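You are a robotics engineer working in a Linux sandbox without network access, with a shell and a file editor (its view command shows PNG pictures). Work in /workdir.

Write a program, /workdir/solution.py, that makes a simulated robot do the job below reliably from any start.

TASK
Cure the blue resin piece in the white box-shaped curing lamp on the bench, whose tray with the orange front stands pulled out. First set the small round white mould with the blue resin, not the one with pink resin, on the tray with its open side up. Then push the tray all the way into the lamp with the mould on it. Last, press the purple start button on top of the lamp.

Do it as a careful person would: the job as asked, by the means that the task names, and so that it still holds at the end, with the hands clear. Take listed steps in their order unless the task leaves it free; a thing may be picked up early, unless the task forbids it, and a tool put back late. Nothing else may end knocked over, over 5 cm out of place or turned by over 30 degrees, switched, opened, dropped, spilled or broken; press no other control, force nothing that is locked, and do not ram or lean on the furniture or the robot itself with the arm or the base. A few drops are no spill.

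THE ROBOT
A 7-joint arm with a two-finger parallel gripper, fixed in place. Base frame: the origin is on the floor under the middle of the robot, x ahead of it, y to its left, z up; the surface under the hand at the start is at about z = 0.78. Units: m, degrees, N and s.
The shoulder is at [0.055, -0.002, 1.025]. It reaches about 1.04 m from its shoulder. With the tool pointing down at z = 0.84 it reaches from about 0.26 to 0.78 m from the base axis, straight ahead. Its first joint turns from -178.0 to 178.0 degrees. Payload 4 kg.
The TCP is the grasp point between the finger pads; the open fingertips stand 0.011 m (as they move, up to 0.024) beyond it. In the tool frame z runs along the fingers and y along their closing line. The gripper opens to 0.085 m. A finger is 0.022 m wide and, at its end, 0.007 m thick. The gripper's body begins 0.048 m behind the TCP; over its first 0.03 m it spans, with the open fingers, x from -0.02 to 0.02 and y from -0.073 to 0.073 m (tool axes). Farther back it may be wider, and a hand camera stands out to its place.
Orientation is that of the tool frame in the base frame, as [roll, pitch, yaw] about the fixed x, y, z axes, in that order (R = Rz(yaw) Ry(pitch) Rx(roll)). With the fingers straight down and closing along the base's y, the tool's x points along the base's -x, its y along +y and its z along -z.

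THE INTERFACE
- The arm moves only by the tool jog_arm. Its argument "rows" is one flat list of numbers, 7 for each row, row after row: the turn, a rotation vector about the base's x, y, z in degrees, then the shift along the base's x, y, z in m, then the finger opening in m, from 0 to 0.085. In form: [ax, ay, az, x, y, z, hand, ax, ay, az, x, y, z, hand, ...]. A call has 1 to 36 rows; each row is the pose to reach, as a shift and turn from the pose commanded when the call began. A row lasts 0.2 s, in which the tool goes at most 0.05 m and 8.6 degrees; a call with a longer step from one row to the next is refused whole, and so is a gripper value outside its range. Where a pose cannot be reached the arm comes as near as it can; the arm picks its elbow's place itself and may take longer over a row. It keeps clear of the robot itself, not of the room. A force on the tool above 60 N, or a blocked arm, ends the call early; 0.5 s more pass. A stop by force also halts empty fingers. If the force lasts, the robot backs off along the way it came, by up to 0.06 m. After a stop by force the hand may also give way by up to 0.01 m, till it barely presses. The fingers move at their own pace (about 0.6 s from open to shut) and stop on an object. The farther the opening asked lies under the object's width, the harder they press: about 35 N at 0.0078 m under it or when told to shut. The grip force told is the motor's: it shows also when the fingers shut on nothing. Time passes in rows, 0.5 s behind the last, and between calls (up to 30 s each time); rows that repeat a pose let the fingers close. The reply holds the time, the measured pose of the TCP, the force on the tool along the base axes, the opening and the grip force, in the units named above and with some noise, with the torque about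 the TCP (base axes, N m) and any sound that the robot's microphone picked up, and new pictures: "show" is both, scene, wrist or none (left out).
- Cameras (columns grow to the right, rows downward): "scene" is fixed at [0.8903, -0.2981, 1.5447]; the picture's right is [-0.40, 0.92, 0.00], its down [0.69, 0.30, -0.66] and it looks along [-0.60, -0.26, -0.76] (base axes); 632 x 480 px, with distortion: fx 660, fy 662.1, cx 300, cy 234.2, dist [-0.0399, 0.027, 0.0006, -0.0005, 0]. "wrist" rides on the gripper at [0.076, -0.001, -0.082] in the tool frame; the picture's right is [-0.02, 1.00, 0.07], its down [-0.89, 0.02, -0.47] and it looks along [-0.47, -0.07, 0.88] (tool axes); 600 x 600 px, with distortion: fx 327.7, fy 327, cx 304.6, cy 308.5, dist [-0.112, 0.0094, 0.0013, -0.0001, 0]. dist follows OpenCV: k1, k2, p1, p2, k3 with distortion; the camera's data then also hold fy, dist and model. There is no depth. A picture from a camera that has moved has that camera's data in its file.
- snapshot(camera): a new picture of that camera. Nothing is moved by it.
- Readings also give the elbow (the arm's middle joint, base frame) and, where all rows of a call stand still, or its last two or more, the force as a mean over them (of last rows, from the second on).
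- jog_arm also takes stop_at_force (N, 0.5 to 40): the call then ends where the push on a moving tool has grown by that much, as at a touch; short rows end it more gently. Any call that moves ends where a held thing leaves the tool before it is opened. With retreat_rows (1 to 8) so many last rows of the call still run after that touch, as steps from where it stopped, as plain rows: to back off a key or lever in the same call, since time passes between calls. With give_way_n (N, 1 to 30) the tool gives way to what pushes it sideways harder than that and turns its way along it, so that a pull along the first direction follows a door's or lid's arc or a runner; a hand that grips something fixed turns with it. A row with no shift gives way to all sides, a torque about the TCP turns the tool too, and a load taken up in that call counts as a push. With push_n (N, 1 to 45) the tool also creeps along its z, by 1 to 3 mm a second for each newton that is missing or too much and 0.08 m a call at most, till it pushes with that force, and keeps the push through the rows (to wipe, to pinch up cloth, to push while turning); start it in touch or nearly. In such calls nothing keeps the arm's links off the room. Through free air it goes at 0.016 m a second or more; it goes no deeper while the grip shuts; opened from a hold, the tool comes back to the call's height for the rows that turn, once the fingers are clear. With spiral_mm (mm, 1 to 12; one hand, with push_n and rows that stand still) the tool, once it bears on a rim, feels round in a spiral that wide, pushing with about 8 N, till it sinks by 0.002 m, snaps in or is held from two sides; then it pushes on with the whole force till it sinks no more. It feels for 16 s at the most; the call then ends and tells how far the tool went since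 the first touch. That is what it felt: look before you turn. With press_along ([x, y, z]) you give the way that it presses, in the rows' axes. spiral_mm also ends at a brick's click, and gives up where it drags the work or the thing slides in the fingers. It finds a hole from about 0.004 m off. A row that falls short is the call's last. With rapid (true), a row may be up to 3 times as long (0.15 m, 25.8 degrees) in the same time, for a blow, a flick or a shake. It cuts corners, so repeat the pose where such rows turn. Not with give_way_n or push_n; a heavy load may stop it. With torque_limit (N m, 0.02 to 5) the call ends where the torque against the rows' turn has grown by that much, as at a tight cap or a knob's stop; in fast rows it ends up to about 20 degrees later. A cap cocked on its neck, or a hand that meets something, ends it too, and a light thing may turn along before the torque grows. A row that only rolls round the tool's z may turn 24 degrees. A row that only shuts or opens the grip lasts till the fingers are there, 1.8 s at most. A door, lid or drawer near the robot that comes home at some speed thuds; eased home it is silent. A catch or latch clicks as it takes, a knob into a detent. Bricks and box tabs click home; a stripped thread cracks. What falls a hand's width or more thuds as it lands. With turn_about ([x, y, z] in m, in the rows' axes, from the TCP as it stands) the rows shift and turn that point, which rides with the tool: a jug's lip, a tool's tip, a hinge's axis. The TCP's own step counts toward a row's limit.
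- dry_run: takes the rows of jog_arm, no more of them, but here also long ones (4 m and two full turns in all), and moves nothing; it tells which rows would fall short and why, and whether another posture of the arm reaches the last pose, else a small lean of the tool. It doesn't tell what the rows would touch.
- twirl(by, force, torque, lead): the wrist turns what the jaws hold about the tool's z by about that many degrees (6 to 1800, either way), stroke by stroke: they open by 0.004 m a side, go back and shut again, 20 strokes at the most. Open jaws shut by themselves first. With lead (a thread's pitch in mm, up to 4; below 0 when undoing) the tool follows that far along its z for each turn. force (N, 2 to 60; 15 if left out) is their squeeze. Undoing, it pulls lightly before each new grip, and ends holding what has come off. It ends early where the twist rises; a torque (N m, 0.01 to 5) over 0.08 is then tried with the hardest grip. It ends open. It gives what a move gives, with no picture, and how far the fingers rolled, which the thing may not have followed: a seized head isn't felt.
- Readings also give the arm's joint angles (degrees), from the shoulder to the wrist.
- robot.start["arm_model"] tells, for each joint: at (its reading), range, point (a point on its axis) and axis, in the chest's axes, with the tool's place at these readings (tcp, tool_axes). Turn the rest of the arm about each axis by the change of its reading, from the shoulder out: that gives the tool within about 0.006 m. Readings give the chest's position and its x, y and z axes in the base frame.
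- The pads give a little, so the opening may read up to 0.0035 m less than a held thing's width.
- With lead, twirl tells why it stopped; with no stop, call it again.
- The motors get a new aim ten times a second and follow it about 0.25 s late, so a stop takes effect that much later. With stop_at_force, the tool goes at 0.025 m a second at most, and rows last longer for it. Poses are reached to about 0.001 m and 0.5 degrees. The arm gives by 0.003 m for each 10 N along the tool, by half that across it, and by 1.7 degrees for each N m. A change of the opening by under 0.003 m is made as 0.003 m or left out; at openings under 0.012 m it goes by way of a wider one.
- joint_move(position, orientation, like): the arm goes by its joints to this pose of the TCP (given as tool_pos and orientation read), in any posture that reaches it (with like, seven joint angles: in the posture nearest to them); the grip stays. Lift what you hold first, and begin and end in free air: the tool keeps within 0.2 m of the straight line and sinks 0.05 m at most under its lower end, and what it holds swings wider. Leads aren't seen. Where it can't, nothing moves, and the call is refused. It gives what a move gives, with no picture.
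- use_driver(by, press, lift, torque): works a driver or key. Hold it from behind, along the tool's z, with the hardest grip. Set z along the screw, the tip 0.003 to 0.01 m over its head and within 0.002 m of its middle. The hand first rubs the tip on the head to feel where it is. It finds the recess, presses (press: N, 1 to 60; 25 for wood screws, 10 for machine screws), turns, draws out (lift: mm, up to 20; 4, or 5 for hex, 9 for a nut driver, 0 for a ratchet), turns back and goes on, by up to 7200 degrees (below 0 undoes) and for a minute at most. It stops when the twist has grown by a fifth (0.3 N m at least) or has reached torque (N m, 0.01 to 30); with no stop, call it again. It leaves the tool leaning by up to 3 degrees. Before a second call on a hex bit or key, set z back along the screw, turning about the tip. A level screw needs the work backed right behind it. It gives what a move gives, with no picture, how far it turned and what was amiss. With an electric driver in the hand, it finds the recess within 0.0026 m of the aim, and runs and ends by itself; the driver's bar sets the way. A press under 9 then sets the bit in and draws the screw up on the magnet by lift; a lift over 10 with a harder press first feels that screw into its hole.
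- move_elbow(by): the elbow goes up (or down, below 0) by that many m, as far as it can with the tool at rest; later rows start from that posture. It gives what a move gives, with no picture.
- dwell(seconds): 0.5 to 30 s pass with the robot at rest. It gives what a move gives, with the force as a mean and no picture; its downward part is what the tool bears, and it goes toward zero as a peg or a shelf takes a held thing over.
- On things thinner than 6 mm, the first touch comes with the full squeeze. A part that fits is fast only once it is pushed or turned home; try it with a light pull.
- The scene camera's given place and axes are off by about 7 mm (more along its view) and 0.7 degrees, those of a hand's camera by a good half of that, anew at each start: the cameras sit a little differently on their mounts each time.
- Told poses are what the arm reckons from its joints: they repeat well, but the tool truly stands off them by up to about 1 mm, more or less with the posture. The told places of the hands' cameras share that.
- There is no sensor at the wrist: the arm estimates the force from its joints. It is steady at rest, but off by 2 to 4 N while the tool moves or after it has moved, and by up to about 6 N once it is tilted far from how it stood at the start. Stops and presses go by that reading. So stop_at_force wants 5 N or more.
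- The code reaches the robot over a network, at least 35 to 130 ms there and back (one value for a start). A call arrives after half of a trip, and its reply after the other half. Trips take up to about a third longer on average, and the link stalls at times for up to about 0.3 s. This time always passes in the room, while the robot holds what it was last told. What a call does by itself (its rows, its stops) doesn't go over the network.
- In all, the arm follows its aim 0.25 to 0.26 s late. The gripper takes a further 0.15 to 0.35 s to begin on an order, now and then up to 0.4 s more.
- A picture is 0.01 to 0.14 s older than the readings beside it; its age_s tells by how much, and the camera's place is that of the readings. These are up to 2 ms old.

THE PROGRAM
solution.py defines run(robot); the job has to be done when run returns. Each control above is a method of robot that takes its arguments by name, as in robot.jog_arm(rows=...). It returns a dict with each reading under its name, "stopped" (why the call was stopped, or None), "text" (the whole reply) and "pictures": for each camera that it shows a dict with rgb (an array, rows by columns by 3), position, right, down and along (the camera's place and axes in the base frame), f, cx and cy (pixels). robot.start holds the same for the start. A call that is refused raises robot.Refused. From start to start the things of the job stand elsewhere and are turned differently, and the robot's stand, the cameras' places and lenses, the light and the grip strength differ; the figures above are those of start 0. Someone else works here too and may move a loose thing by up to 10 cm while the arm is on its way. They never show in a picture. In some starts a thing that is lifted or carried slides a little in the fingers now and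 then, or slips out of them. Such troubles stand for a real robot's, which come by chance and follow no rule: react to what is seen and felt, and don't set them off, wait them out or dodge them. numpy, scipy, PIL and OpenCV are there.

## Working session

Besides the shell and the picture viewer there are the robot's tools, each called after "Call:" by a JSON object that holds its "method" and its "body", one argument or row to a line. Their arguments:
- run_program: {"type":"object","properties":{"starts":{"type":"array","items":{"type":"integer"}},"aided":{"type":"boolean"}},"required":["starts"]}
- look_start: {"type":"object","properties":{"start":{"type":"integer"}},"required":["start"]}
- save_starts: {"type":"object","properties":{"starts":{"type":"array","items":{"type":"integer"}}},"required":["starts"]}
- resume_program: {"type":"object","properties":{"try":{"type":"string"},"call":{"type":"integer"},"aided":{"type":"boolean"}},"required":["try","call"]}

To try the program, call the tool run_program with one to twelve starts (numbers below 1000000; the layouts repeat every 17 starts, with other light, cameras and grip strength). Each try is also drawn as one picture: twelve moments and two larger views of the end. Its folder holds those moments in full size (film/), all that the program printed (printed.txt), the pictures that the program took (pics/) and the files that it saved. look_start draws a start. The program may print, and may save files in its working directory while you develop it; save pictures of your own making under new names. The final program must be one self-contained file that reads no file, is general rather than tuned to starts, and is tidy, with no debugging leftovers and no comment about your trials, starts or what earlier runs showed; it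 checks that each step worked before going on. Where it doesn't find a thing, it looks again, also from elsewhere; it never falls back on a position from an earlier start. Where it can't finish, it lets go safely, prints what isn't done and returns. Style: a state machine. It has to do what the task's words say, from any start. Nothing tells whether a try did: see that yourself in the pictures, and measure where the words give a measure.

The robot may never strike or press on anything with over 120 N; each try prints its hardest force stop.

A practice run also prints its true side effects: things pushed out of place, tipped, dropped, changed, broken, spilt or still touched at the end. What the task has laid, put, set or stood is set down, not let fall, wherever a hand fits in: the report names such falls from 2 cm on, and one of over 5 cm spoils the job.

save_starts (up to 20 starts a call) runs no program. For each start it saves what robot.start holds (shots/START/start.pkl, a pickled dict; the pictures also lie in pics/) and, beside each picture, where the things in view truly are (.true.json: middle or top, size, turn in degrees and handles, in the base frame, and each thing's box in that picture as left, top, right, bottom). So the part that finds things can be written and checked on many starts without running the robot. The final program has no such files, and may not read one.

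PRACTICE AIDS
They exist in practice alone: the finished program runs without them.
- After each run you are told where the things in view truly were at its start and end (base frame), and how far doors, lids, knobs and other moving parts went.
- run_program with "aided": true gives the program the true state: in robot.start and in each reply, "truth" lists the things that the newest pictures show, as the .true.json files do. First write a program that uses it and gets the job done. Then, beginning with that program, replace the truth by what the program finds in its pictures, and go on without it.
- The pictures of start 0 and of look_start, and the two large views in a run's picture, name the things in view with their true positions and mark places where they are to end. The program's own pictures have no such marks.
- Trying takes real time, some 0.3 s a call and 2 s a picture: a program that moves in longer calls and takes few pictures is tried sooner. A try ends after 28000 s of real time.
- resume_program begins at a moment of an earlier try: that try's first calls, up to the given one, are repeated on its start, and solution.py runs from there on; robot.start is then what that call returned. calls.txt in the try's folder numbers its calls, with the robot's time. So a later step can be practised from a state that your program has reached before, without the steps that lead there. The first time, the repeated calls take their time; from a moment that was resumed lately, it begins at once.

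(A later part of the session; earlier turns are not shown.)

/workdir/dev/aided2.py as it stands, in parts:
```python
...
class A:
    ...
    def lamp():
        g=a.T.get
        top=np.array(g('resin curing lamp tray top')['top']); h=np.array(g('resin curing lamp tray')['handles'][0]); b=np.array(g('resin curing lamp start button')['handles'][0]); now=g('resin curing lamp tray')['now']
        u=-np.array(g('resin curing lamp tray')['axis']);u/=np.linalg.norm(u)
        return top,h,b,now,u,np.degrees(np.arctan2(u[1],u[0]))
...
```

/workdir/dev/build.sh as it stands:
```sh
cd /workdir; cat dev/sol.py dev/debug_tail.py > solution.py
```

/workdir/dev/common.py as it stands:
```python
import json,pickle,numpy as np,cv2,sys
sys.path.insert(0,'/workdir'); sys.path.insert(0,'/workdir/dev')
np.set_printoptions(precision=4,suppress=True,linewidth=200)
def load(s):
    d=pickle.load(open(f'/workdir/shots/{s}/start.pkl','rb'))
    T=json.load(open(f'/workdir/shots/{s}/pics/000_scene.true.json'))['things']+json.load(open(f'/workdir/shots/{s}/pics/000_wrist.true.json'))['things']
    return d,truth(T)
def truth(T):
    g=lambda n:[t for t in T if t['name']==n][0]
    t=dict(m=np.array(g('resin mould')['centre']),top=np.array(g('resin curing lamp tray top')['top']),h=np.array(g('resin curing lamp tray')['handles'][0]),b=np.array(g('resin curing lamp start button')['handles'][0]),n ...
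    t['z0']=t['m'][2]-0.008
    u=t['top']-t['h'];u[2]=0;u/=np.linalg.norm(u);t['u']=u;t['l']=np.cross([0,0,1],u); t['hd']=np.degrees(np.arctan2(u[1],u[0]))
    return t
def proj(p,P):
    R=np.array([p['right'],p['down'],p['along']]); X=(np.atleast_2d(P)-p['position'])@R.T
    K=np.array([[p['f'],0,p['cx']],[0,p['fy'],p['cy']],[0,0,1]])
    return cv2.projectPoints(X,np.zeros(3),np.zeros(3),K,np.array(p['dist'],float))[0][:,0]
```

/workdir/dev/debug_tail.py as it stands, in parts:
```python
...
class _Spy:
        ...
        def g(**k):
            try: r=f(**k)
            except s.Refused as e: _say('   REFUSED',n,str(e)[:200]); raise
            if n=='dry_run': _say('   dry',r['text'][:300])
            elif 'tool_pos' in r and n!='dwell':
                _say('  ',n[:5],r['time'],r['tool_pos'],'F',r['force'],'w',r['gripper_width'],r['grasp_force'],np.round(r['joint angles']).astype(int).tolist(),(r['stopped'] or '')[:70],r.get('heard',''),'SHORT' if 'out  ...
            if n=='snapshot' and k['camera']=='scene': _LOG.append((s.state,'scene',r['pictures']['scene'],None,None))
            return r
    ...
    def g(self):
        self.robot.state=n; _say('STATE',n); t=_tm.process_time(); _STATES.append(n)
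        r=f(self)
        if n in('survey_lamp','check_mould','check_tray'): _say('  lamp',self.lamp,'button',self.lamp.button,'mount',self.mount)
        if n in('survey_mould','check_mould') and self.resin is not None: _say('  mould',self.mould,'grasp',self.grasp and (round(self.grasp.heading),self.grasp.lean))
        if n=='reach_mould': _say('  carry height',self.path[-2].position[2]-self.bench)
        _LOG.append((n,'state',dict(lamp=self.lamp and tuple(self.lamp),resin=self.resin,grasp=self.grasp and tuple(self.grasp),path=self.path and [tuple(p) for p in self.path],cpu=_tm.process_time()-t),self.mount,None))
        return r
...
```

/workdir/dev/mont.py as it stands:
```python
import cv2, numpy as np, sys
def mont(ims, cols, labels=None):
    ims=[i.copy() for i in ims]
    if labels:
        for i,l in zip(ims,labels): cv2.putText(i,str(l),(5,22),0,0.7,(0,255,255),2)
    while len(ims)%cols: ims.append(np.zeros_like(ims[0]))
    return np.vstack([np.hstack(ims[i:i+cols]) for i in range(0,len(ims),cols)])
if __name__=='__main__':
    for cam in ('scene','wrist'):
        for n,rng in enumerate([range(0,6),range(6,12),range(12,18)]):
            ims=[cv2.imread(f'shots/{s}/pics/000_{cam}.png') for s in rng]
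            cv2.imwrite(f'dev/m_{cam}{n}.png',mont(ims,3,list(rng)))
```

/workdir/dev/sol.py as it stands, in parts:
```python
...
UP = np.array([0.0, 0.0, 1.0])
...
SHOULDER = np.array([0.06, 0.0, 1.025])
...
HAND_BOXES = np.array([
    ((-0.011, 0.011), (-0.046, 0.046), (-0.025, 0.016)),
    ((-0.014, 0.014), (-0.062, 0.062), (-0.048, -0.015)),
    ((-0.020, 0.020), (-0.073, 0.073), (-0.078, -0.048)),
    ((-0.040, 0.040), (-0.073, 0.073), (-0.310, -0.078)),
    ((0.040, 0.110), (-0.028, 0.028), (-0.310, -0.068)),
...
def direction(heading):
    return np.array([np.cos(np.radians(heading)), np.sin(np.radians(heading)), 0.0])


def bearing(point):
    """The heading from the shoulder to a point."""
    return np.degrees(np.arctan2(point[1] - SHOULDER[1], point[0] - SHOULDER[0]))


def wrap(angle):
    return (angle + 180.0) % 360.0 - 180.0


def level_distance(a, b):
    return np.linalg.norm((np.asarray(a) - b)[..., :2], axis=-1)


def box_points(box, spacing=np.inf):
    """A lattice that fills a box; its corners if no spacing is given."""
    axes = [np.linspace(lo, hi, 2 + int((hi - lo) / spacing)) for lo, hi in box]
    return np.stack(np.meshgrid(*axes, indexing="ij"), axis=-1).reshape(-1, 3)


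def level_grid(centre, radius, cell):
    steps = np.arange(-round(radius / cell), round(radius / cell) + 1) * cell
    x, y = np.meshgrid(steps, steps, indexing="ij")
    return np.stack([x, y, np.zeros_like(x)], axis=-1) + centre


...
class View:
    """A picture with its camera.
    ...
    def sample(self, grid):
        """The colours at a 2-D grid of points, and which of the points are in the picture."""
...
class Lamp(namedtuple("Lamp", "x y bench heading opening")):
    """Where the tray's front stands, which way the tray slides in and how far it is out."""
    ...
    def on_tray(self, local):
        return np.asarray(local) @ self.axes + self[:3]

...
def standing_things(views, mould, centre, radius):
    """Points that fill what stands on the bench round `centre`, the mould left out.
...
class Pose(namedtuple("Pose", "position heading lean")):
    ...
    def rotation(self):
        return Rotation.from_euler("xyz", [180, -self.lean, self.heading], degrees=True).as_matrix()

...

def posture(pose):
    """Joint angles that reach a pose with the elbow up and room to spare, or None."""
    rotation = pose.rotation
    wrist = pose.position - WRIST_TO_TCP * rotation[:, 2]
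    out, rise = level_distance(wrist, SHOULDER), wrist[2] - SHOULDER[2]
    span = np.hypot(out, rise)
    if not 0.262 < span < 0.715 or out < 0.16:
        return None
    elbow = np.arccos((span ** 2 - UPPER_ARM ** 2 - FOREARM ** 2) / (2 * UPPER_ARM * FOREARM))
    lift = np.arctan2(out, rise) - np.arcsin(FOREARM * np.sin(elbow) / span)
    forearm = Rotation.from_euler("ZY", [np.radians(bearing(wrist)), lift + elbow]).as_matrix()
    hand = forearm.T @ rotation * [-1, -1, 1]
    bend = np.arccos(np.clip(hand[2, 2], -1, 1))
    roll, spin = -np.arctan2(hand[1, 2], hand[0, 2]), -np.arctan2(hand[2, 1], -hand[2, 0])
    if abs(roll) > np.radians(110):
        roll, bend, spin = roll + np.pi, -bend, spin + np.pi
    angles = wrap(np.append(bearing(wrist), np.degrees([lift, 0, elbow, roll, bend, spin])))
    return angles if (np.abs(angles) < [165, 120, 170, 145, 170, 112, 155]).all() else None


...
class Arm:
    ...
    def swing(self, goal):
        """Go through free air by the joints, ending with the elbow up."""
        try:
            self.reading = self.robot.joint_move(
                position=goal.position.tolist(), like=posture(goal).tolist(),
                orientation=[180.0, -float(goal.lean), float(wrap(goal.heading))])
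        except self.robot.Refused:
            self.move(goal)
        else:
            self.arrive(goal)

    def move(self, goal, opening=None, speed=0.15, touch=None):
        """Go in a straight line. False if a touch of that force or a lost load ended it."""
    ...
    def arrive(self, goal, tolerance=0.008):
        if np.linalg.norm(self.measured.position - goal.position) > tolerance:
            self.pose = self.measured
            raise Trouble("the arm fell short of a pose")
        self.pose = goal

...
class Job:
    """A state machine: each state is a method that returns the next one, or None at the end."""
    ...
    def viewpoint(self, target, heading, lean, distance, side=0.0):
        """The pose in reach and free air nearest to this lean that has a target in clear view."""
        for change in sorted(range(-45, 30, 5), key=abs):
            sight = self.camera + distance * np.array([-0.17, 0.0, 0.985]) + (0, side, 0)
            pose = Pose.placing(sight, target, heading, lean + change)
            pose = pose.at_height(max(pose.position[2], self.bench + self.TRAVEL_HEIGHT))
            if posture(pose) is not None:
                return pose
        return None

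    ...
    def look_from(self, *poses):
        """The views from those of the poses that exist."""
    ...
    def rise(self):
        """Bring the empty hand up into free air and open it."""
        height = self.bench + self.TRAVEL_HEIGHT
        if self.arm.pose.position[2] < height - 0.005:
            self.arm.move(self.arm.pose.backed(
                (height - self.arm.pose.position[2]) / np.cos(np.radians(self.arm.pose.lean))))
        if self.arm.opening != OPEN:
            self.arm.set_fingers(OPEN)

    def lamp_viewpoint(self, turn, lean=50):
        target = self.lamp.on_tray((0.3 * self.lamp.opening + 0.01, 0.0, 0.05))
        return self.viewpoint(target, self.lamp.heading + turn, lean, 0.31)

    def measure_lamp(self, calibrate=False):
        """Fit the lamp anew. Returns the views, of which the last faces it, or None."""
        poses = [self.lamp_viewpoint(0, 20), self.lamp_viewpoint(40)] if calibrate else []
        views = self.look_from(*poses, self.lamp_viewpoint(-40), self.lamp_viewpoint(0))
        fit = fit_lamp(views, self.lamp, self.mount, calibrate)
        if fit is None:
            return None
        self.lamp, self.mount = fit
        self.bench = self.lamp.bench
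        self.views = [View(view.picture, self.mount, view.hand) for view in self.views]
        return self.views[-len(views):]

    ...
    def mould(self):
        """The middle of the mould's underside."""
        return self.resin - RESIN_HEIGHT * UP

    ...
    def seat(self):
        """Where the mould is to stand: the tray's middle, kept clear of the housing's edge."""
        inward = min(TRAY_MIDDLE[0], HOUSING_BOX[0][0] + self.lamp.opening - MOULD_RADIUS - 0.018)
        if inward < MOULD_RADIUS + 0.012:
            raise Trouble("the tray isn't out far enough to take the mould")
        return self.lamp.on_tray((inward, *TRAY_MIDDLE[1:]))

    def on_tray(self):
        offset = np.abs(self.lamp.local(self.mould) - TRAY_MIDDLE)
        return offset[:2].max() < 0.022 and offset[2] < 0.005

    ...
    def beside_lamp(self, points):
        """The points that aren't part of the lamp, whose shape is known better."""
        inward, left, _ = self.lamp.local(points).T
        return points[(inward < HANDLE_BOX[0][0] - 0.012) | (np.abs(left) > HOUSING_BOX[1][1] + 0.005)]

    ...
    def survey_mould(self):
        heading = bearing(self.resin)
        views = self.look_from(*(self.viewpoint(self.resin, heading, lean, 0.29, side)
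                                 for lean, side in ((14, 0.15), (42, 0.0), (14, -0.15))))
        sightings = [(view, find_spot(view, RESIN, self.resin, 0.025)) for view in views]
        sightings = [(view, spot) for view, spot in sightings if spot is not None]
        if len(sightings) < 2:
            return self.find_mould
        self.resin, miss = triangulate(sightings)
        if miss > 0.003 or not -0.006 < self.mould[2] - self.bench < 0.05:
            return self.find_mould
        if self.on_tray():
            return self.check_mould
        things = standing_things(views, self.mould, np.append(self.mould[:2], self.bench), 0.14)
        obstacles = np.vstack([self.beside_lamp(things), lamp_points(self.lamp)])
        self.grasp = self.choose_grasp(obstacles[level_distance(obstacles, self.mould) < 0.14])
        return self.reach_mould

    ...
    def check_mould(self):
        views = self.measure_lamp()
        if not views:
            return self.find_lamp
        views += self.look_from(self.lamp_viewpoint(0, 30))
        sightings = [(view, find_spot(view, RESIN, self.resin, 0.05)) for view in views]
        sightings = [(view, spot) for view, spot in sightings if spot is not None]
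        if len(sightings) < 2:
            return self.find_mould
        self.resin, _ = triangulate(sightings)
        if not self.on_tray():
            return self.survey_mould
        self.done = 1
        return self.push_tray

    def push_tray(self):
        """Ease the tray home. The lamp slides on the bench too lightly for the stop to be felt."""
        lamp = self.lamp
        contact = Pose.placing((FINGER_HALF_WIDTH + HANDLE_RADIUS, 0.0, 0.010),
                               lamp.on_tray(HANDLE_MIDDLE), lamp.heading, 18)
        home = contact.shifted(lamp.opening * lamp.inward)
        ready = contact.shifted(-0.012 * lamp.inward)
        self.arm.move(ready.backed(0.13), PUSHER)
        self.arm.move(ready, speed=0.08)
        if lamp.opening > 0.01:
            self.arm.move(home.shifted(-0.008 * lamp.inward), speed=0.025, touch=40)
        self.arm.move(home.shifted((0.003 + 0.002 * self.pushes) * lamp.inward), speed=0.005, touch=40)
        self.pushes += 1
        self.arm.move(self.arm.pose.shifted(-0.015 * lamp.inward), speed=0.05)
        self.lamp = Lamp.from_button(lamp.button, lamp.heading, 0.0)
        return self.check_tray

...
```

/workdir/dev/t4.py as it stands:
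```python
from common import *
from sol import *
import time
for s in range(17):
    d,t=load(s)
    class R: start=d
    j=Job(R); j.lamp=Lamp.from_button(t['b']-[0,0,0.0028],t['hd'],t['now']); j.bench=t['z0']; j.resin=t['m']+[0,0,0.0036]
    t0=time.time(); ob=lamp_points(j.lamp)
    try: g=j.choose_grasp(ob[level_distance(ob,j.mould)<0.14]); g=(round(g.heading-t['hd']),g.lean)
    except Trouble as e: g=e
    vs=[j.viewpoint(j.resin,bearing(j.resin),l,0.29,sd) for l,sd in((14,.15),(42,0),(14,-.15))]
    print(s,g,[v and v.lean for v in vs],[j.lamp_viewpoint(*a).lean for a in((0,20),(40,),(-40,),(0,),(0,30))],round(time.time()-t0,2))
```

Call:
{"method": "run_program", "body": {
  "starts": [17,20,21,31]
}}

```text
start 17: the program ran to its end; ended at 193 s after 91 calls; force stops 0; side effects: none; picture: runs/008_start17/film.png
truly, at the start (base frame, m): resin mould middle [0.489, -0.449, 0.788], turned -62.0 degrees; resin curing lamp tray top top [0.566, -0.544, 0.79], turned -132.0 degrees; resin curing lamp tray middle [0.549, -0.528, 0.795], slid to 0.1216 (shut 0.0, open 0.125); resin curing lamp start button middle [0.587, -0.643, 0.867], slid to -0.0 (shut 0.0, open 0.003); paint bottle middle [0.522, -0.311, 0.829], turned -77.0 degrees; resin mould middle [0.216, -0.487, 0.788], turned -42.0 degrees; paint bottle middle [0.575, -0.278, 0.829], turned -85.0 degrees
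truly, at the end (base frame, m): resin curing lamp tray middle [0.641, -0.61, 0.795], slid to 0.0 (shut 0.0, open 0.125); resin curing lamp start button middle [0.588, -0.644, 0.867], slid to -0.0 (shut 0.0, open 0.003); paint bottle middle [0.522, -0.311, 0.829], turned -77.0 degrees; paint bottle middle [0.575, -0.278, 0.829], turned -85.0 degrees; resin curing lamp middle [0.666, -0.632, 0.822], turned -132.0 degrees; paint shaker power switch middle [0.738, -0.379, 0.826], turned to -0.0 degrees (shut 0.0, open 48.0); resin mould middle [0.216, -0.487, 0.788], turned -42.0 degrees; paint shaker cup middle [0.798, -0.375, 0.856], turned to 0.0 degrees (shut 0.0, open 360.0); paint shaker middle [0.798, -0.375, 0.812], turned -132.0 degrees; embossing roller bed middle [0.244, -0.726, 0.818], slid to 0.0 (shut 0.0, open 0.175); leather patch middle [0.152, -0.577, 0.781], turned -31.0 degrees; embossing roller middle [0.315, -0.789, 0.842], turned -132.0 degrees; bead dish middle [0.671, -0.149, 0.801], turned -42.0 degrees; embossing roller crank middle [0.298, -0.809, 0.858], turned to 0.0 degrees (shut 0.0, open 450.0); resin curing lamp plug middle [0.789, -0.742, 0.89], turned -132.0 degrees; resin curing lamp cord middle [0.765, -0.721, 0.81]
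truly, parts that move: resin curing lamp tray slides from 0 (shut) to 125 (open) mm: 121.6 at the start, -0 to 121.6 on the way, 0 at the end; resin curing lamp start button slides from 0 (shut) to 3 (open) mm: -0 at the start, -0 to 3 on the way, -0 at the end; paint shaker power switch turns from 0 (shut) to 48 (open) degrees: -0 at the start, -0 to -0 on the way, -0 at the end; stamping top drawer slides from 0 (shut) to 390 (open) mm: 0 at the start, 0 to 0 on the way, 0 at the end; embossing roller bed slides from 0 (shut) to 175 (open) mm: 0 at the start, 0 to 0 on the way, 0 at the end; paint shaker cup turns from 0 (shut) to 360 (open) degrees: 0 at the start, 0 to 0 on the way, 0 at the end; embossing roller crank turns from 0 (shut) to 450 (open) degrees: 0 at the start, 0 to 0 on the way, 0 at the end
Done: the mould is on the tray, the tray is in and the lamp was started.

start 20: the program ran to its end; ended at 193 s after 89 calls; force stops 0; side effects: none; picture: runs/008_start20/film.png
truly, at the start (base frame, m): resin mould middle [0.441, -0.398, 0.791], turned 51.0 degrees; resin curing lamp tray top top [0.487, -0.584, 0.793], turned -135.0 degrees; resin curing lamp tray middle [0.471, -0.568, 0.798], slid to 0.1165 (shut 0.0, open 0.125); resin curing lamp start button middle [0.499, -0.681, 0.87], slid to -0.0 (shut 0.0, open 0.003); paint bottle middle [0.424, -0.327, 0.832], turned -91.0 degrees; paint bottle middle [0.504, -0.206, 0.832], turned -31.0 degrees; resin mould middle [0.236, -0.602, 0.791], turned -45.0 degrees
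truly, at the end (base frame, m): resin curing lamp tray middle [0.555, -0.652, 0.798], slid to 0.0 (shut 0.0, open 0.125); resin curing lamp start button middle [0.5, -0.682, 0.87], slid to -0.0 (shut 0.0, open 0.003); paint bottle middle [0.424, -0.327, 0.832], turned -91.0 degrees; resin mould middle [0.236, -0.602, 0.791], turned -45.0 degrees; resin curing lamp middle [0.578, -0.675, 0.825], turned -135.0 degrees; paint shaker power switch middle [0.664, -0.426, 0.829], turned to -0.0 degrees (shut 0.0, open 48.0); paint bottle middle [0.504, -0.206, 0.832], turned -31.0 degrees; leather patch middle [0.167, -0.688, 0.784], turned -34.0 degrees; paint shaker cup middle [0.725, -0.426, 0.859], turned to 0.0 degrees (shut 0.0, open 360.0); paint shaker middle [0.725, -0.426, 0.815], turned -135.0 degrees; bead dish middle [0.611, -0.193, 0.802], turned -45.0 degrees; embossing roller bed middle [0.25, -0.843, 0.821], slid to 0.0 (shut 0.0, open 0.175); resin curing lamp cord middle [0.672, -0.769, 0.813]; resin curing lamp plug middle [0.695, -0.792, 0.893], turned -135.0 degrees
truly, parts that move: resin curing lamp tray slides from 0 (shut) to 125 (open) mm: 116.5 at the start, -0 to 116.5 on the way, 0 at the end; resin curing lamp start button slides from 0 (shut) to 3 (open) mm: -0 at the start, -0 to 3 on the way, -0 at the end; paint shaker power switch turns from 0 (shut) to 48 (open) degrees: -0 at the start, -0 to -0 on the way, -0 at the end; paint shaker cup turns from 0 (shut) to 360 (open) degrees: 0 at the start, 0 to 0 on the way, 0 at the end; embossing roller bed slides from 0 (shut) to 175 (open) mm: 0 at the start, 0 to 0 on the way, 0 at the end; embossing roller crank turns from 0 (shut) to 450 (open) degrees: 0 at the start, 0 to 0 on the way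, 0 at the end
Done: the mould is on the tray, the tray is in and the lamp was started.

start 21: the program ran to its end; ended at 62 s after 37 calls; force stops 0; side effects: none; picture: runs/008_start21/film.png
truly, at the start (base frame, m): resin mould middle [0.241, -0.192, 0.797], turned -94.0 degrees; resin curing lamp tray top top [0.468, -0.529, 0.799], turned -134.0 degrees; resin curing lamp tray middle [0.452, -0.513, 0.804], slid to 0.125 (shut 0.0, open 0.125); resin curing lamp start button middle [0.487, -0.631, 0.876], slid to -0.0 (shut 0.0, open 0.003); resin mould middle [0.118, -0.452, 0.797], turned -44.0 degrees; paint bottle middle [0.447, -0.327, 0.838], turned -43.0 degrees; paint bottle middle [0.468, -0.201, 0.838], turned -3.0 degrees; leather patch middle [0.049, -0.539, 0.79], turned -33.0 degrees
truly, at the end (base frame, m): resin mould middle [0.241, -0.192, 0.797], turned -94.0 degrees; resin curing lamp tray top top [0.468, -0.529, 0.799], turned -134.0 degrees; resin curing lamp tray middle [0.452, -0.513, 0.804], slid to 0.125 (shut 0.0, open 0.125); resin curing lamp start button middle [0.487, -0.631, 0.876], slid to -0.0 (shut 0.0, open 0.003); paint bottle middle [0.468, -0.201, 0.838], turned -3.0 degrees; paint bottle middle [0.447, -0.327, 0.838], turned -43.0 degrees; resin mould middle [0.118, -0.452, 0.797], turned -44.0 degrees; bead dish middle [0.595, -0.142, 0.81], turned -44.0 degrees; stamping top drawer middle [0.226, -0.359, 0.65], slid to 0.0 (shut 0.0, open 0.39)
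truly, parts that move: resin curing lamp tray slides from 0 (shut) to 125 (open) mm: 125 at the start, 125 to 125 on the way, 125 at the end; resin curing lamp start button slides from 0 (shut) to 3 (open) mm: -0 at the start, -0 to -0 on the way, -0 at the end; paint shaker power switch turns from 0 (shut) to 48 (open) degrees: -0 at the start, -0 to -0 on the way, -0 at the end; stamping top drawer slides from 0 (shut) to 390 (open) mm: 0 at the start, 0 to 0 on the way, 0 at the end; paint shaker cup turns from 0 (shut) to 360 (open) degrees: 0 at the start, 0 to 0 on the way, 0 at the end; embossing roller bed slides from 0 (shut) to 175 (open) mm: 0 at the start, 0 to 0 on the way, 0 at the end; embossing roller crank turns from 0 (shut) to 450 (open) degrees: 0 at the start, 0 to 0 on the way, 0 at the end
Not done: setting the mould on the tray, pushing the tray in, starting the lamp; the arm can't carry the mould to the tray.
find_lamp survey_lamp find_mould survey_mould reach_mould

start 31: the program ran to its end; ended at 213 s after 93 calls; force stops 0; side effects: none; picture: runs/008_start31/film.png
truly, at the start (base frame, m): resin mould middle [0.201, -0.213, 0.788], turned 144.0 degrees; resin curing lamp tray top top [0.596, -0.477, 0.79], turned -128.0 degrees; resin curing lamp tray middle [0.578, -0.463, 0.795], slid to 0.1114 (shut 0.0, open 0.125); resin curing lamp start button middle [0.614, -0.568, 0.867], slid to -0.0 (shut 0.0, open 0.003); resin mould middle [0.196, -0.402, 0.788], turned -38.0 degrees; leather patch middle [0.137, -0.496, 0.781], turned -27.0 degrees; paint bottle middle [0.517, -0.195, 0.829], turned -10.0 degrees
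truly, at the end (base frame, m): resin curing lamp tray middle [0.666, -0.532, 0.795], slid to 0.0 (shut 0.0, open 0.125); resin curing lamp start button middle [0.615, -0.569, 0.867], slid to -0.0 (shut 0.0, open 0.003); paint bottle middle [0.517, -0.195, 0.829], turned -10.0 degrees; resin curing lamp middle [0.691, -0.553, 0.822], turned -129.0 degrees; paint bottle middle [0.629, -0.169, 0.829], turned -59.0 degrees; paint shaker power switch middle [0.75, -0.297, 0.826], turned to -0.0 degrees (shut 0.0, open 48.0); resin mould middle [0.196, -0.402, 0.788], turned -38.0 degrees; paint shaker cup middle [0.81, -0.29, 0.856], turned to 0.0 degrees (shut 0.0, open 360.0); stamping top drawer middle [0.326, -0.325, 0.641], slid to 0.0 (shut 0.0, open 0.39); paint shaker middle [0.81, -0.29, 0.812], turned -128.0 degrees; embossing roller bed middle [0.237, -0.64, 0.818], slid to 0.0 (shut 0.0, open 0.175); embossing roller middle [0.312, -0.699, 0.842], turned -128.0 degrees; embossing roller crank middle [0.295, -0.72, 0.858], turned to 0.0 degrees (shut 0.0, open 450.0); bead dish middle [0.671, -0.071, 0.8], turned -38.0 degrees; leather patch middle [0.137, -0.496, 0.781], turned -27.0 degrees; resin curing lamp cord middle [0.796, -0.636, 0.81]
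truly, parts that move: resin curing lamp tray slides from 0 (shut) to 125 (open) mm: 111.4 at the start, -0 to 111.4 on the way, 0 at the end; resin curing lamp start button slides from 0 (shut) to 3 (open) mm: -0 at the start, -0 to 3 on the way, -0 at the end; stamping top drawer slides from 0 (shut) to 390 (open) mm: 0 at the start, 0 to 0 on the way, 0 at the end; paint shaker power switch turns from 0 (shut) to 48 (open) degrees: -0 at the start, -0 to -0 on the way, -0 at the end; embossing roller bed slides from 0 (shut) to 175 (open) mm: 0 at the start, 0 to 0 on the way, 0 at the end; embossing roller crank turns from 0 (shut) to 450 (open) degrees: 0 at the start, 0 to 0 on the way, 0 at the end; paint shaker cup turns from 0 (shut) to 360 (open) degrees: 0 at the start, 0 to 0 on the way, 0 at the end; stamping second drawer slides from 0 (shut) to 390 (open) mm: 0 at the start, 0 to 0 on the way, 0 at the end
Done: the mould is on the tray, the tray is in and the lamp was started.
```

```bash
cd /workdir; tail -8 runs/008_start21/out.txt | cut -c1-330; echo; sed 's/stopped in row.*as much/STOP/' runs/008_start31/out.txt | cut -c1-135 | sed -n '8,48p'; grep -h -E '^  (lamp|mould|carry)' runs/008_start{17,20}/out.txt | cut -c1-100
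cat >> dev/common.py <<'E'
def loadlog(d):
    L=pickle.load(open(f'/workdir/runs/{d}/log.pkl','rb'))
    return [(a,b,{**c,'rgb':cv2.imdecode(c['rgb'],1)} if b!='state' else c,m,h) for a,b,c,m,h in L]
E
cat > dev/t5.py <<'E'
from common import *
from sol import *
from mont import mont
tiles=[]
def hm(P,c,rad,extra=()):
    n=300; im=np.zeros((n,n),np.float32); f=lambda p:(((np.atleast_2d(p)-c)[:,:2]/rad+1)*n/2).astype(int)
    k=max(1,int(0.0025/rad*n/2+0.5))
    for p,z in sorted(zip(map(tuple,f(P)),P[:,2]-c[2]),key=lambda a:a[1]): cv2.rectangle(im,(p[1]-k,p[0]-k),(p[1]+k,p[0]+k),float(z),-1)
    o=cv2.applyColorMap((im/0.14*255).clip(0,255).astype(np.uint8),cv2.COLORMAP_JET); o[im==0]=0
    for e in extra: cv2.polylines(o,[cv2.convexHull(f(e)[:,::-1].astype(np.int32))],True,(255,255,255))
    return o
for d in sys.argv[1].split(','):
    L=loadlog(d); i=[k for k,e in enumerate(L) if e[:2]==('survey_mould','state')][-1]; st,mount=L[i][2],L[i][3]
    V=[View(c,mount,Pose(*h)) for a,b,c,m,h in L[:i] if b=='wrist']
    class R: start=load(0)[0]
    j=Job(R); j.lamp=Lamp(*st['lamp']); j.bench=j.lamp.bench; j.resin=st['resin']; j.views=V; g=j.grasp=Pose(*st['grasp'])
    c=np.append(j.mould[:2],j.bench)
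    tiles.append(V[-2].sample(level_grid(c,0.14,0.14/150))[0][:300,:300,::-1].astype(np.uint8))
    tiles.append(hm(j.beside_lamp(standing_things(V[-3:],j.mould,c,0.14)),c,0.14,[box_points(b)@g.rotation.T+g.position for b in HAND_BOXES[[0,2]]]))
    mid=np.append((j.mould+j.seat())[:2]/2,j.bench); rad=level_distance(mid,j.mould)+0.1
    tiles.append(hm(j.beside_lamp(standing_things(V,j.mould,mid,rad)),mid,rad,[np.array([j.mould,j.seat()])]))
cv2.imwrite('v.png',cv2.resize(mont(tiles,6),None,fx=0.75,fy=0.75,interpolation=cv2.INTER_AREA))
E
cd dev; python3 t5.py 008_start17,008_start20,008_start21,008_start31
```

```text
   jog_a 53.3 [0.204, -0.1497, 0.9977] F [0.2, -2.5, 0.8] w 0.0851 0.0 [-119, -27, -42, 128, 156, -68, -139]   
   REFUSED joint_move it found no way there; nothing moved
   jog_a 56.6 [0.0788, -0.2351, 0.9895] F [1.0, -0.9, -0.3] w 0.0851 0.0 [-122, -13, -16, 130, 161, -57, -112]   
  mould [0.2411, -0.1923, 0.7928] grasp (-114, 12)
STATE reach_mould
   REFUSED joint_move it found no way there; nothing moved
   jog_a 60.9 [0.2573, -0.1563, 0.9884] F [-1.3, -1.9, -0.2] w 0.0851 0.0 [-157, -69, -42, 122, 136, -101, -176]   
   dry would fall short: row 4, 5 (row 4: joint 1 at its end (1 is at the shoulder); short by 0.219 m and 36.0 degrees; another posture of the arm reaches the last pose)

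  lamp [0.537, -0.4321, 0.7811, -38.2524, 0.1129] button [0.6144, -0.5695, 0.8683] mount [0.0015, -0.0027, -0.0011, 0.0001, 0.0089, -0.
STATE find_mould
   joint 47.9 [0.1902, -0.1618, 1.0327] F [-0.7, -1.2, 0.0] w 0.0852 0.0 [-48, -17, 3, 123, 1, 69, -1]   
STATE survey_mould
   joint 53.0 [0.2841, -0.0684, 0.9836] F [-1.5, -0.9, -1.1] w 0.0852 0.1 [-3, -13, -1, 131, 14, 54, -62]   
   joint 58.0 [0.1716, -0.171, 0.9912] F [0.6, 0.2, -0.3] w 0.0852 0.1 [-55, -17, 2, 131, 1, 58, -1]   
   joint 63.1 [0.0337, -0.2338, 0.9833] F [-0.1, -0.5, 0.8] w 0.0852 0.0 [-107, -12, 3, 131, -13, 54, 61]   
  mould [0.2014, -0.2141, 0.7837] grasp (-129, 6)
STATE reach_mould
   joint 72.5 [0.2141, -0.1991, 0.9822] F [-2.5, 0.0, -1.0] w 0.0852 0.1 [-50, -4, -4, 123, 7, 60, -87]   
   dry every row is in reach
   jog_a 75.5 [0.2036, -0.2106, 0.833] F [-1.1, -0.2, -0.2] w 0.0752 0.1 [-46, 17, 3, 139, 13, 24, -92]   
  carry height 0.17
STATE grip_mould
   jog_a 78.5 [0.2025, -0.2128, 0.8077] F [-0.6, -0.3, 0.9] w 0.0752 0.1 [-45, 22, 5, 141, 15, 17, -94]   
   jog_a 81.4 [0.2028, -0.2126, 0.7953] F [-0.7, 1.6, 1.9] w 0.0752 0.2 [-44, 24, 6, 142, 16, 13, -94] STOP as was ask  
   jog_a 82.1 [0.2027, -0.2126, 0.803] F [-0.9, -0.1, -1.8] w 0.0752 0.1 [-45, 23, 6, 142, 15, 15, -94]   
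   jog_a 85.1 [0.2026, -0.2125, 0.8035] F [-1.0, -0.3, -1.5] w 0.052 23.5 [-45, 23, 6, 141, 15, 16, -94]   
STATE carry_mould
   jog_a 85.8 [0.2028, -0.2129, 0.8077] F [-0.7, -0.5, -0.8] w 0.052 23.1 [-45, 22, 5, 141, 15, 17, -93]   
   jog_a 88.2 [0.2115, -0.2014, 0.9471] F [-0.1, -1.2, -0.9] w 0.052 23.0 [-44, 0, 2, 128, 8, 52, -88]   
   jog_a 94.8 [0.5916, -0.4746, 0.9465] F [-2.1, 1.4, -1.6] w 0.0516 21.5 [-45, 61, -16, 26, 14, 88, 0]   
   jog_a 97.0 [0.5906, -0.4747, 0.8303] F [-0.1, 0.2, 0.3] w 0.0516 21.9 [-47, 64, -15, 42, 14, 70, -2]   
STATE set_down
   jog_a 101.0 [0.5909, -0.4741, 0.8134] F [-0.7, -0.2, 1.8] w 0.0516 21.3 [-47, 65, -15, 42, 14, 68, -2] STOP as was ask  
   jog_a 102.8 [0.5916, -0.4749, 0.8134] F [-0.9, 0.1, 1.2] w 0.0516 22.1 [-46, 65, -15, 42, 14, 68, -2] STOP as was aske  
   jog_a 104.0 [0.591, -0.4738, 0.8136] F [-0.5, -0.4, 0.4] w 0.0756 0.1 [-47, 65, -15, 43, 14, 68, -2]   
STATE check_mould
   jog_a 105.8 [0.5781, -0.4636, 0.9714] F [-1.1, -0.2, -0.9] w 0.0756 0.0 [-46, 56, -14, 31, 12, 87, 0]   
   jog_a 107.0 [0.5778, -0.4644, 0.9708] F [-0.3, 0.6, -0.5] w 0.0852 0.0 [-46, 57, -14, 29, 12, 88, 0]   
   joint 113.8 [0.533, -0.2765, 0.9711] F [-2.1, -0.8, -0.4] w 0.0852 0.1 [-5, 29, 1, 106, 68, 51, -120]   
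   joint 120.9 [0.4244, -0.3444, 0.9706] F [-1.9, -0.4, 0.4] w 0.0852 0.1 [-49, 13, -1, 134, 26, -18, -18]   
   joint 125.5 [0.4675, -0.3781, 1.012] F [-0.4, -1.3, -0.4] w 0.0852 0.1 [-46, 17, -1, 100, -6, 33, 11]   
  lamp [0.5381, -0.4329, 0.7812, -38.1903, 0.1109] button [0.6141, -0.569, 0.8684] mount [0.0015, -0.0027, -0.0011, 0.0001, 0.0089, -0.
  mould [0.592, -0.475, 0.7915] grasp (-129, 6)
STATE push_tray
   jog_a 128.3 [0.4632, -0.3741, 0.9444] F [-0.8, -0.3, -0.1] w 0.0196 0.0 [-44, 26, 0, 95, -4, 41, 8]   
   jog_a 130.7 [0.4948, -0.3984, 0.8205] F [-1.7, -1.0, 0.4] w 0.0196 0.0 [-44, 41, 0, 95, -4, 26, 9]   
   jog_a 135.9 [0.5847, -0.4693, 0.8208] F [-3.7, 1.2, -1.4] w 0.0196 0.1 [-42, 53, 2, 67, -4, 41, 8]   
   jog_a 138.9 [0.5922, -0.475, 0.8204] F [-5.7, 1.7, -2.4] w 0.0196 0.1 [-42, 55, 2, 64, -4, 43, 7]  thud 
   jog_a 139.8 [0.5817, -0.4673, 0.822] F [-0.2, -0.2, -1.1] w 0.0196 0.1 [-42, 53, 2, 68, -4, 41, 8]   
  lamp [0.5115, -0.495, 0.7805, -41.7629, 0.1226] button [0.5876, -0.6434, 0.8677] mount [0.0027, -0
  mould [0.4898, -0.4486, 0.7827] grasp (-49, 22)
  carry height 0.1
  lamp [0.513, -0.496, 0.7807, -41.7952, 0.1201] button [0.5871, -0.6428, 0.8679] mount [0.0027, -0.
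  mould [0.5666, -0.5443, 0.7912] grasp (-49, 22)
  lamp [0.6041, -0.5773, 0.7809, -41.9079, 0.0005] button [0.5889, -0.6444, 0.8681] mount [0.0027, -
  lamp [0.4345, -0.5332, 0.7841, -45.1974, 0.1178] button [0.4982, -0.6824, 0.8713] mount [-0.0009, 
  mould [0.4408, -0.3986, 0.7858] grasp (60, 12)
  carry height 0.1
  lamp [0.4351, -0.5332, 0.784, -45.192, 0.1169] button [0.4983, -0.6818, 0.8712] mount [-0.0009, -0
  mould [0.4867, -0.5867, 0.7941] grasp (60, 12)
  lamp [0.5184, -0.6167, 0.7843, -45.3627, 0.0003] button [0.4991, -0.6825, 0.8715] mount [-0.0009, 
```

View /workdir/dev/v.png

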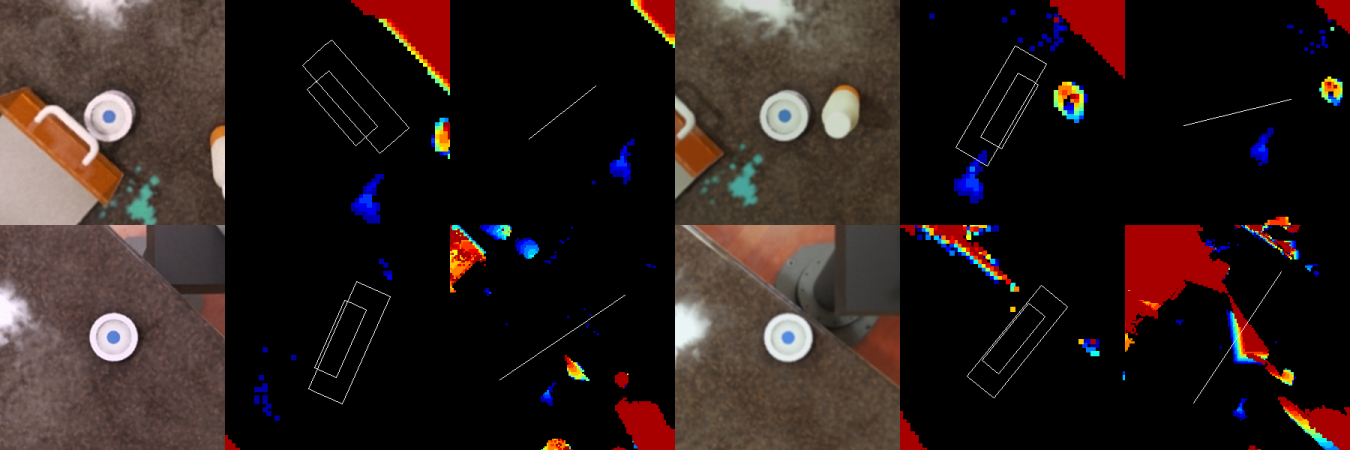

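```bash
cd /workdir; head -18 runs/008_start21/out.txt | sed 's/F \[[^]]*\] w [0-9.]* [0-9.]*//' | cut -c1-130; for s in 17 20 31; do echo $s; grep -E 'joint|REFUSED' runs/008_start$s/out.txt | sed 's/.*w [0-9.]* [0-9.]* //' | tr -d ' ' | tr '\n' ' '; echo; done; sed 's/stopped in row.*as much/STOP/' runs/008_start31/out.txt | grep -A6 press_start | cut -c1-130
```

```text
STATE find_lamp
   joint 6.8 [0.3422, -0.3983, 1.0328]  [-64, 4, -9, 122, 3, 13, -3]   
STATE survey_lamp
   joint 11.0 [0.3818, -0.437, 1.0286]  [-56, 20, 0, 90, -5, 51, 14]   
   joint 18.6 [0.2648, -0.4919, 0.9697]  [-94, 34, 0, 97, -58, 64, 122]   
   joint 33.1 [0.4378, -0.3243, 0.9696]  [-12, 23, 2, 117, 72, 48, -127]   
   joint 40.2 [0.3209, -0.3763, 0.9697]  [-65, 10, 2, 140, 44, -24, -28]   
  lamp [0.4156, -0.4781, 0.7893, -44.1453, 0.127] button [0.4886, -0.6325, 0.8765] mount [0.0008, -0.0067, -0.0057, -0.0091, 0.000
STATE find_mould
   jog_a 42.8 [0.3131, -0.3689, 0.9796]  [-66, 7, 1, 141, 50, -22, -33]   
   REFUSED joint_move it found no way there; nothing moved
   jog_a 46.9 [0.2138, -0.155, 1.034]  [-108, -27, -34, 124, 159, -71, -146]   
STATE survey_mould
   REFUSED joint_move it found no way there; nothing moved
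   jog_a 50.1 [0.2973, -0.0297, 0.9886]  [-106, -52, -46, 129, 140, -80, -154]   
   REFUSED joint_move it found no way there; nothing moved
   jog_a 53.3 [0.204, -0.1497, 0.9977]  [-119, -27, -42, 128, 156, -68, -139]   
   REFUSED joint_move it found no way there; nothing moved
17
[-50,10,0,113,1,15,-1] [-47,28,1,75,-1,57,2] [-83,35,-1,95,-62,57,117] [-11,33,0,99,65,54,-117] [-47,15,2,131,11,-16,-9] [-47,11,-2,112,1,26,-1] [-29,29,0,82,5,56,-20] [-46,8,0,132,3,-2,-3] [-63,28,1,82,-6,56,20] [-44,22,2,97,1,38,-4] [-13,30,1,104,69,48,-118] [-55,16,0,129,36,-18,-26] [-51,21,0,95,-8,35,14] [-18,38,0,87,65,49,-107] [-51,24,2,115,42,-12,-35] [-53,25,-1,114,40,-11,-33] 
20
[-56,4,0,122,-2,12,2] [-57,26,-1,80,-3,55,10] [-92,37,-1,91,-58,62,118] [-17,28,2,108,70,49,-120] [-63,14,1,133,36,-20,-25] [-48,-1,-3,128,0,24,1] [-25,20,0,96,6,52,-24] [-43,-1,4,136,-2,8,2] [-67,19,1,97,-7,51,25] [-57,42,-1,58,-10,85,117] [-22,26,-1,111,74,46,-121] [-67,14,1,131,55,-22,-38] [-60,18,0,100,-14,34,25] [-23,34,2,96,68,45,-109] [-64,22,0,118,58,-16,-45] [-64,22,-2,118,57,-15,-44] 
31
[-48,3,-3,122,-2,13,3] [-42,26,-2,80,1,55,-2] [-78,31,-1,102,-65,54,120] [-2,33,3,99,62,56,-118] [-37,13,2,134,-5,-17,3] [-48,-17,3,123,1,69,-1] [-3,-13,-1,131,14,54,-62] [-55,-17,2,131,1,58,-1] [-107,-12,3,131,-13,54,61] [-50,-4,-4,123,7,60,-87] [-5,29,1,106,68,51,-120] [-49,13,-1,134,26,-18,-18] [-46,17,-1,100,-6,33,11] [-12,36,-1,92,66,52,-111] [-45,21,1,121,28,-13,-22] [-46,21,-1,121,24,-12,-19] 
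STATE press_start
   jog_a 159.5 [0.5979, -0.5518, 0.9817] F [-2.0, 0.1, -0.5] w 0.0 30.9 [-53, 54, -24, 40, 23, 65, -9]   
   jog_a 160.5 [0.6152, -0.5691, 0.9276] F [-1.6, 0.7, -0.2] w 0.0 30.8 [-52, 60, -23, 38, 23, 61, -9]   
   jog_a 161.9 [0.6142, -0.5695, 0.9033] F [-1.3, 0.3, -0.5] w 0.0 30.7 [-52, 61, -22, 41, 23, 57, -9]   
   jog_a 164.8 [0.6144, -0.5698, 0.8926] F [-2.5, 0.0, 3.0] w 0.0 31.2 [-53, 61, -22, 42, 23, 56, -10]  click 
   jog_a 166.2 [0.6148, -0.5694, 0.9274] F [-1.6, 0.4, -0.4] w 0.0 30.8 [-52, 60, -22, 38, 22, 61, -8]   
STATE check_start
```

```bash
cd /workdir; python3 - <<'E'
s=open('dev/sol.py').read()
def rep(a,b):
    global s
    assert s.count(a)==1,(s.count(a),a)
    s=s.replace(a,b)
rep('''def posture(pose):
    """Joint angles that reach a pose with the elbow up and room to spare, or None."""''','''def posture(pose, most_folded=140):
    """Joint angles that reach a pose with the elbow up, clear of limits and dead points, or None."""''')
rep("if not 0.262 < span < 0.715 or out < 0.16:","if span > 0.715 or out < 0.16:")
rep('''    if abs(roll) > np.radians(110):
        roll, bend, spin = roll + np.pi, -bend, spin + np.pi
    angles = wrap(np.append(bearing(wrist), np.degrees([lift, 0, elbow, roll, bend, spin])))
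    return angles if (np.abs(angles) < [165, 120, 170, 145, 170, 112, 155]).all() else None
''','''    angles = np.append(bearing(wrist), np.degrees([lift, 0, elbow, roll, bend, spin]))
    within = (np.abs(angles) < [150, 120, 170, most_folded, 90, 112, 150]).all()
    return angles if within and angles[5] > 14 else None
''')
rep('''            if posture(pose) is not None:
                return pose
        return None''','''            if posture(pose, most_folded=130) is not None:
                return pose
        return None''')
rep('''        for change in sorted(range(-45, 30, 5), key=abs):
            sight = self.camera + distance * np.array([-0.17, 0.0, 0.985]) + (0, side, 0)
''','''        for change, farther in product(sorted(range(-48, 30, 4), key=abs), (0.0, 0.04)):
            sight = self.camera + (distance + farther) * np.array([-0.17, 0, 0.985]) + (0, side, 0)
''')
rep('''        """Go through free air by the joints, ending with the elbow up."""
        try:
            self.reading = self.robot.joint_move(
                position=goal.position.tolist(), like=posture(goal).tolist(),
                orientation=[180.0, -float(goal.lean), float(wrap(goal.heading))])
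        except self.robot.Refused:
            self.move(goal)
        else:
            self.arrive(goal)
''','''        """Go through free air, ending with the elbow up; if need be by way of a roomy pose."""
        if self.by_joints(goal):
            return
        heading = bearing(self.pose.position + goal.position - SHOULDER)
        roomy = Pose(SHOULDER + 0.45 * direction(heading) + 0.08 * UP, heading, 5.0)
        if not self.by_joints(roomy):
            self.move(roomy)
            self.by_joints(roomy)
        if not self.by_joints(goal):
            self.move(goal)

    def by_joints(self, goal):
        try:
            self.reading = self.robot.joint_move(
                position=goal.position.tolist(), like=posture(goal).tolist(),
                orientation=[180.0, -float(goal.lean), float(wrap(goal.heading))])
        except self.robot.Refused:
            return False
        self.arrive(goal)
        return True
''')
rep('''    def lamp_viewpoint(self, turn, lean=50):''','''    def lamp_viewpoint(self, turn, lean=48):''')
rep('''        """Fit the lamp anew. Returns the views, of which the last faces it, or None."""
        poses = [self.lamp_viewpoint(0, 20), self.lamp_viewpoint(40)] if calibrate else []
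        views = self.look_from(*poses, self.lamp_viewpoint(-40), self.lamp_viewpoint(0))
''','''        """Fit the lamp anew. Returns the views that it took, or None if the fit failed."""
        attitudes = [(40, 48), (0, 48), (0, 20), (-40, 48)] if calibrate else [(30, 48), (-30, 48), (0, 48)]
        views = self.look_from(*(self.lamp_viewpoint(*attitude) for attitude in attitudes))
''')
rep('''        views += self.look_from(self.lamp_viewpoint(0, 30))
''','')
rep("if self.arm.pose.position[2] < height - 0.005:","if self.arm.pose.position[2] < height - 0.015:")
rep('''        heading = bearing(self.resin)
        views =''','''        between = (self.mould + self.lamp.on_tray((0, 0, 0))) / 2
        if level_distance(between, self.mould) > 0.10:
            self.look_from(self.viewpoint(between, bearing(between), 14, 0.33))
        heading = bearing(self.resin)
        views =''')
rep("speed=0.005, touch=40","speed=0.003, touch=40")
open('dev/sol.py','w').write(s)
E
sh dev/build.sh; cd dev; python3 t4.py
```

```text
0 (-7, 22) [14, 34, 14] [20, 48, 48, 40, 30] 0.07
1 (0, 9) [14, 18, 14] [20, 48, 48, 44, 30] 0.04
2 (0, 12) [14, 26, 14] [20, 48, 48, 44, 30] 0.06
3 (0, 12) [14, 30, 14] [20, 48, 48, 44, 30] 0.08
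4 (-77, 12) [14, 6, 14] [20, 48, 48, 40, 30] 0.03
5 (0, 9) [14, 18, 14] [20, 48, 48, 44, 30] 0.04
6 (0, 12) [14, 14, 14] [20, 48, 48, 40, 30] 0.04
7 (0, 16) [14, 26, 14] [20, 48, 48, 40, 30] 0.04
8 (0, 12) [14, 22, 14] [20, 48, 48, 40, 30] 0.04
9 (21, 12) [14, 14, 14] [20, 48, 48, 40, 30] 0.03
10 (0, 16) [14, 34, 14] [20, 48, 48, 44, 30] 0.05
11 (0, 12) [14, 34, 14] [20, 48, 48, 40, 30] 0.04
12 (0, 12) [14, 22, 14] [20, 48, 48, 44, 30] 0.04
13 (42, 12) [14, 10, 14] [20, 48, 48, 40, 30] 0.04
14 (70, 12) [14, 6, 14] [20, 48, 48, 40, 30] 0.03
15 (0, 16) [14, 30, 14] [20, 48, 48, 40, 30] 0.04
16 (0, 9) [14, 18, 14] [20, 48, 48, 40, 30] 0.04
```

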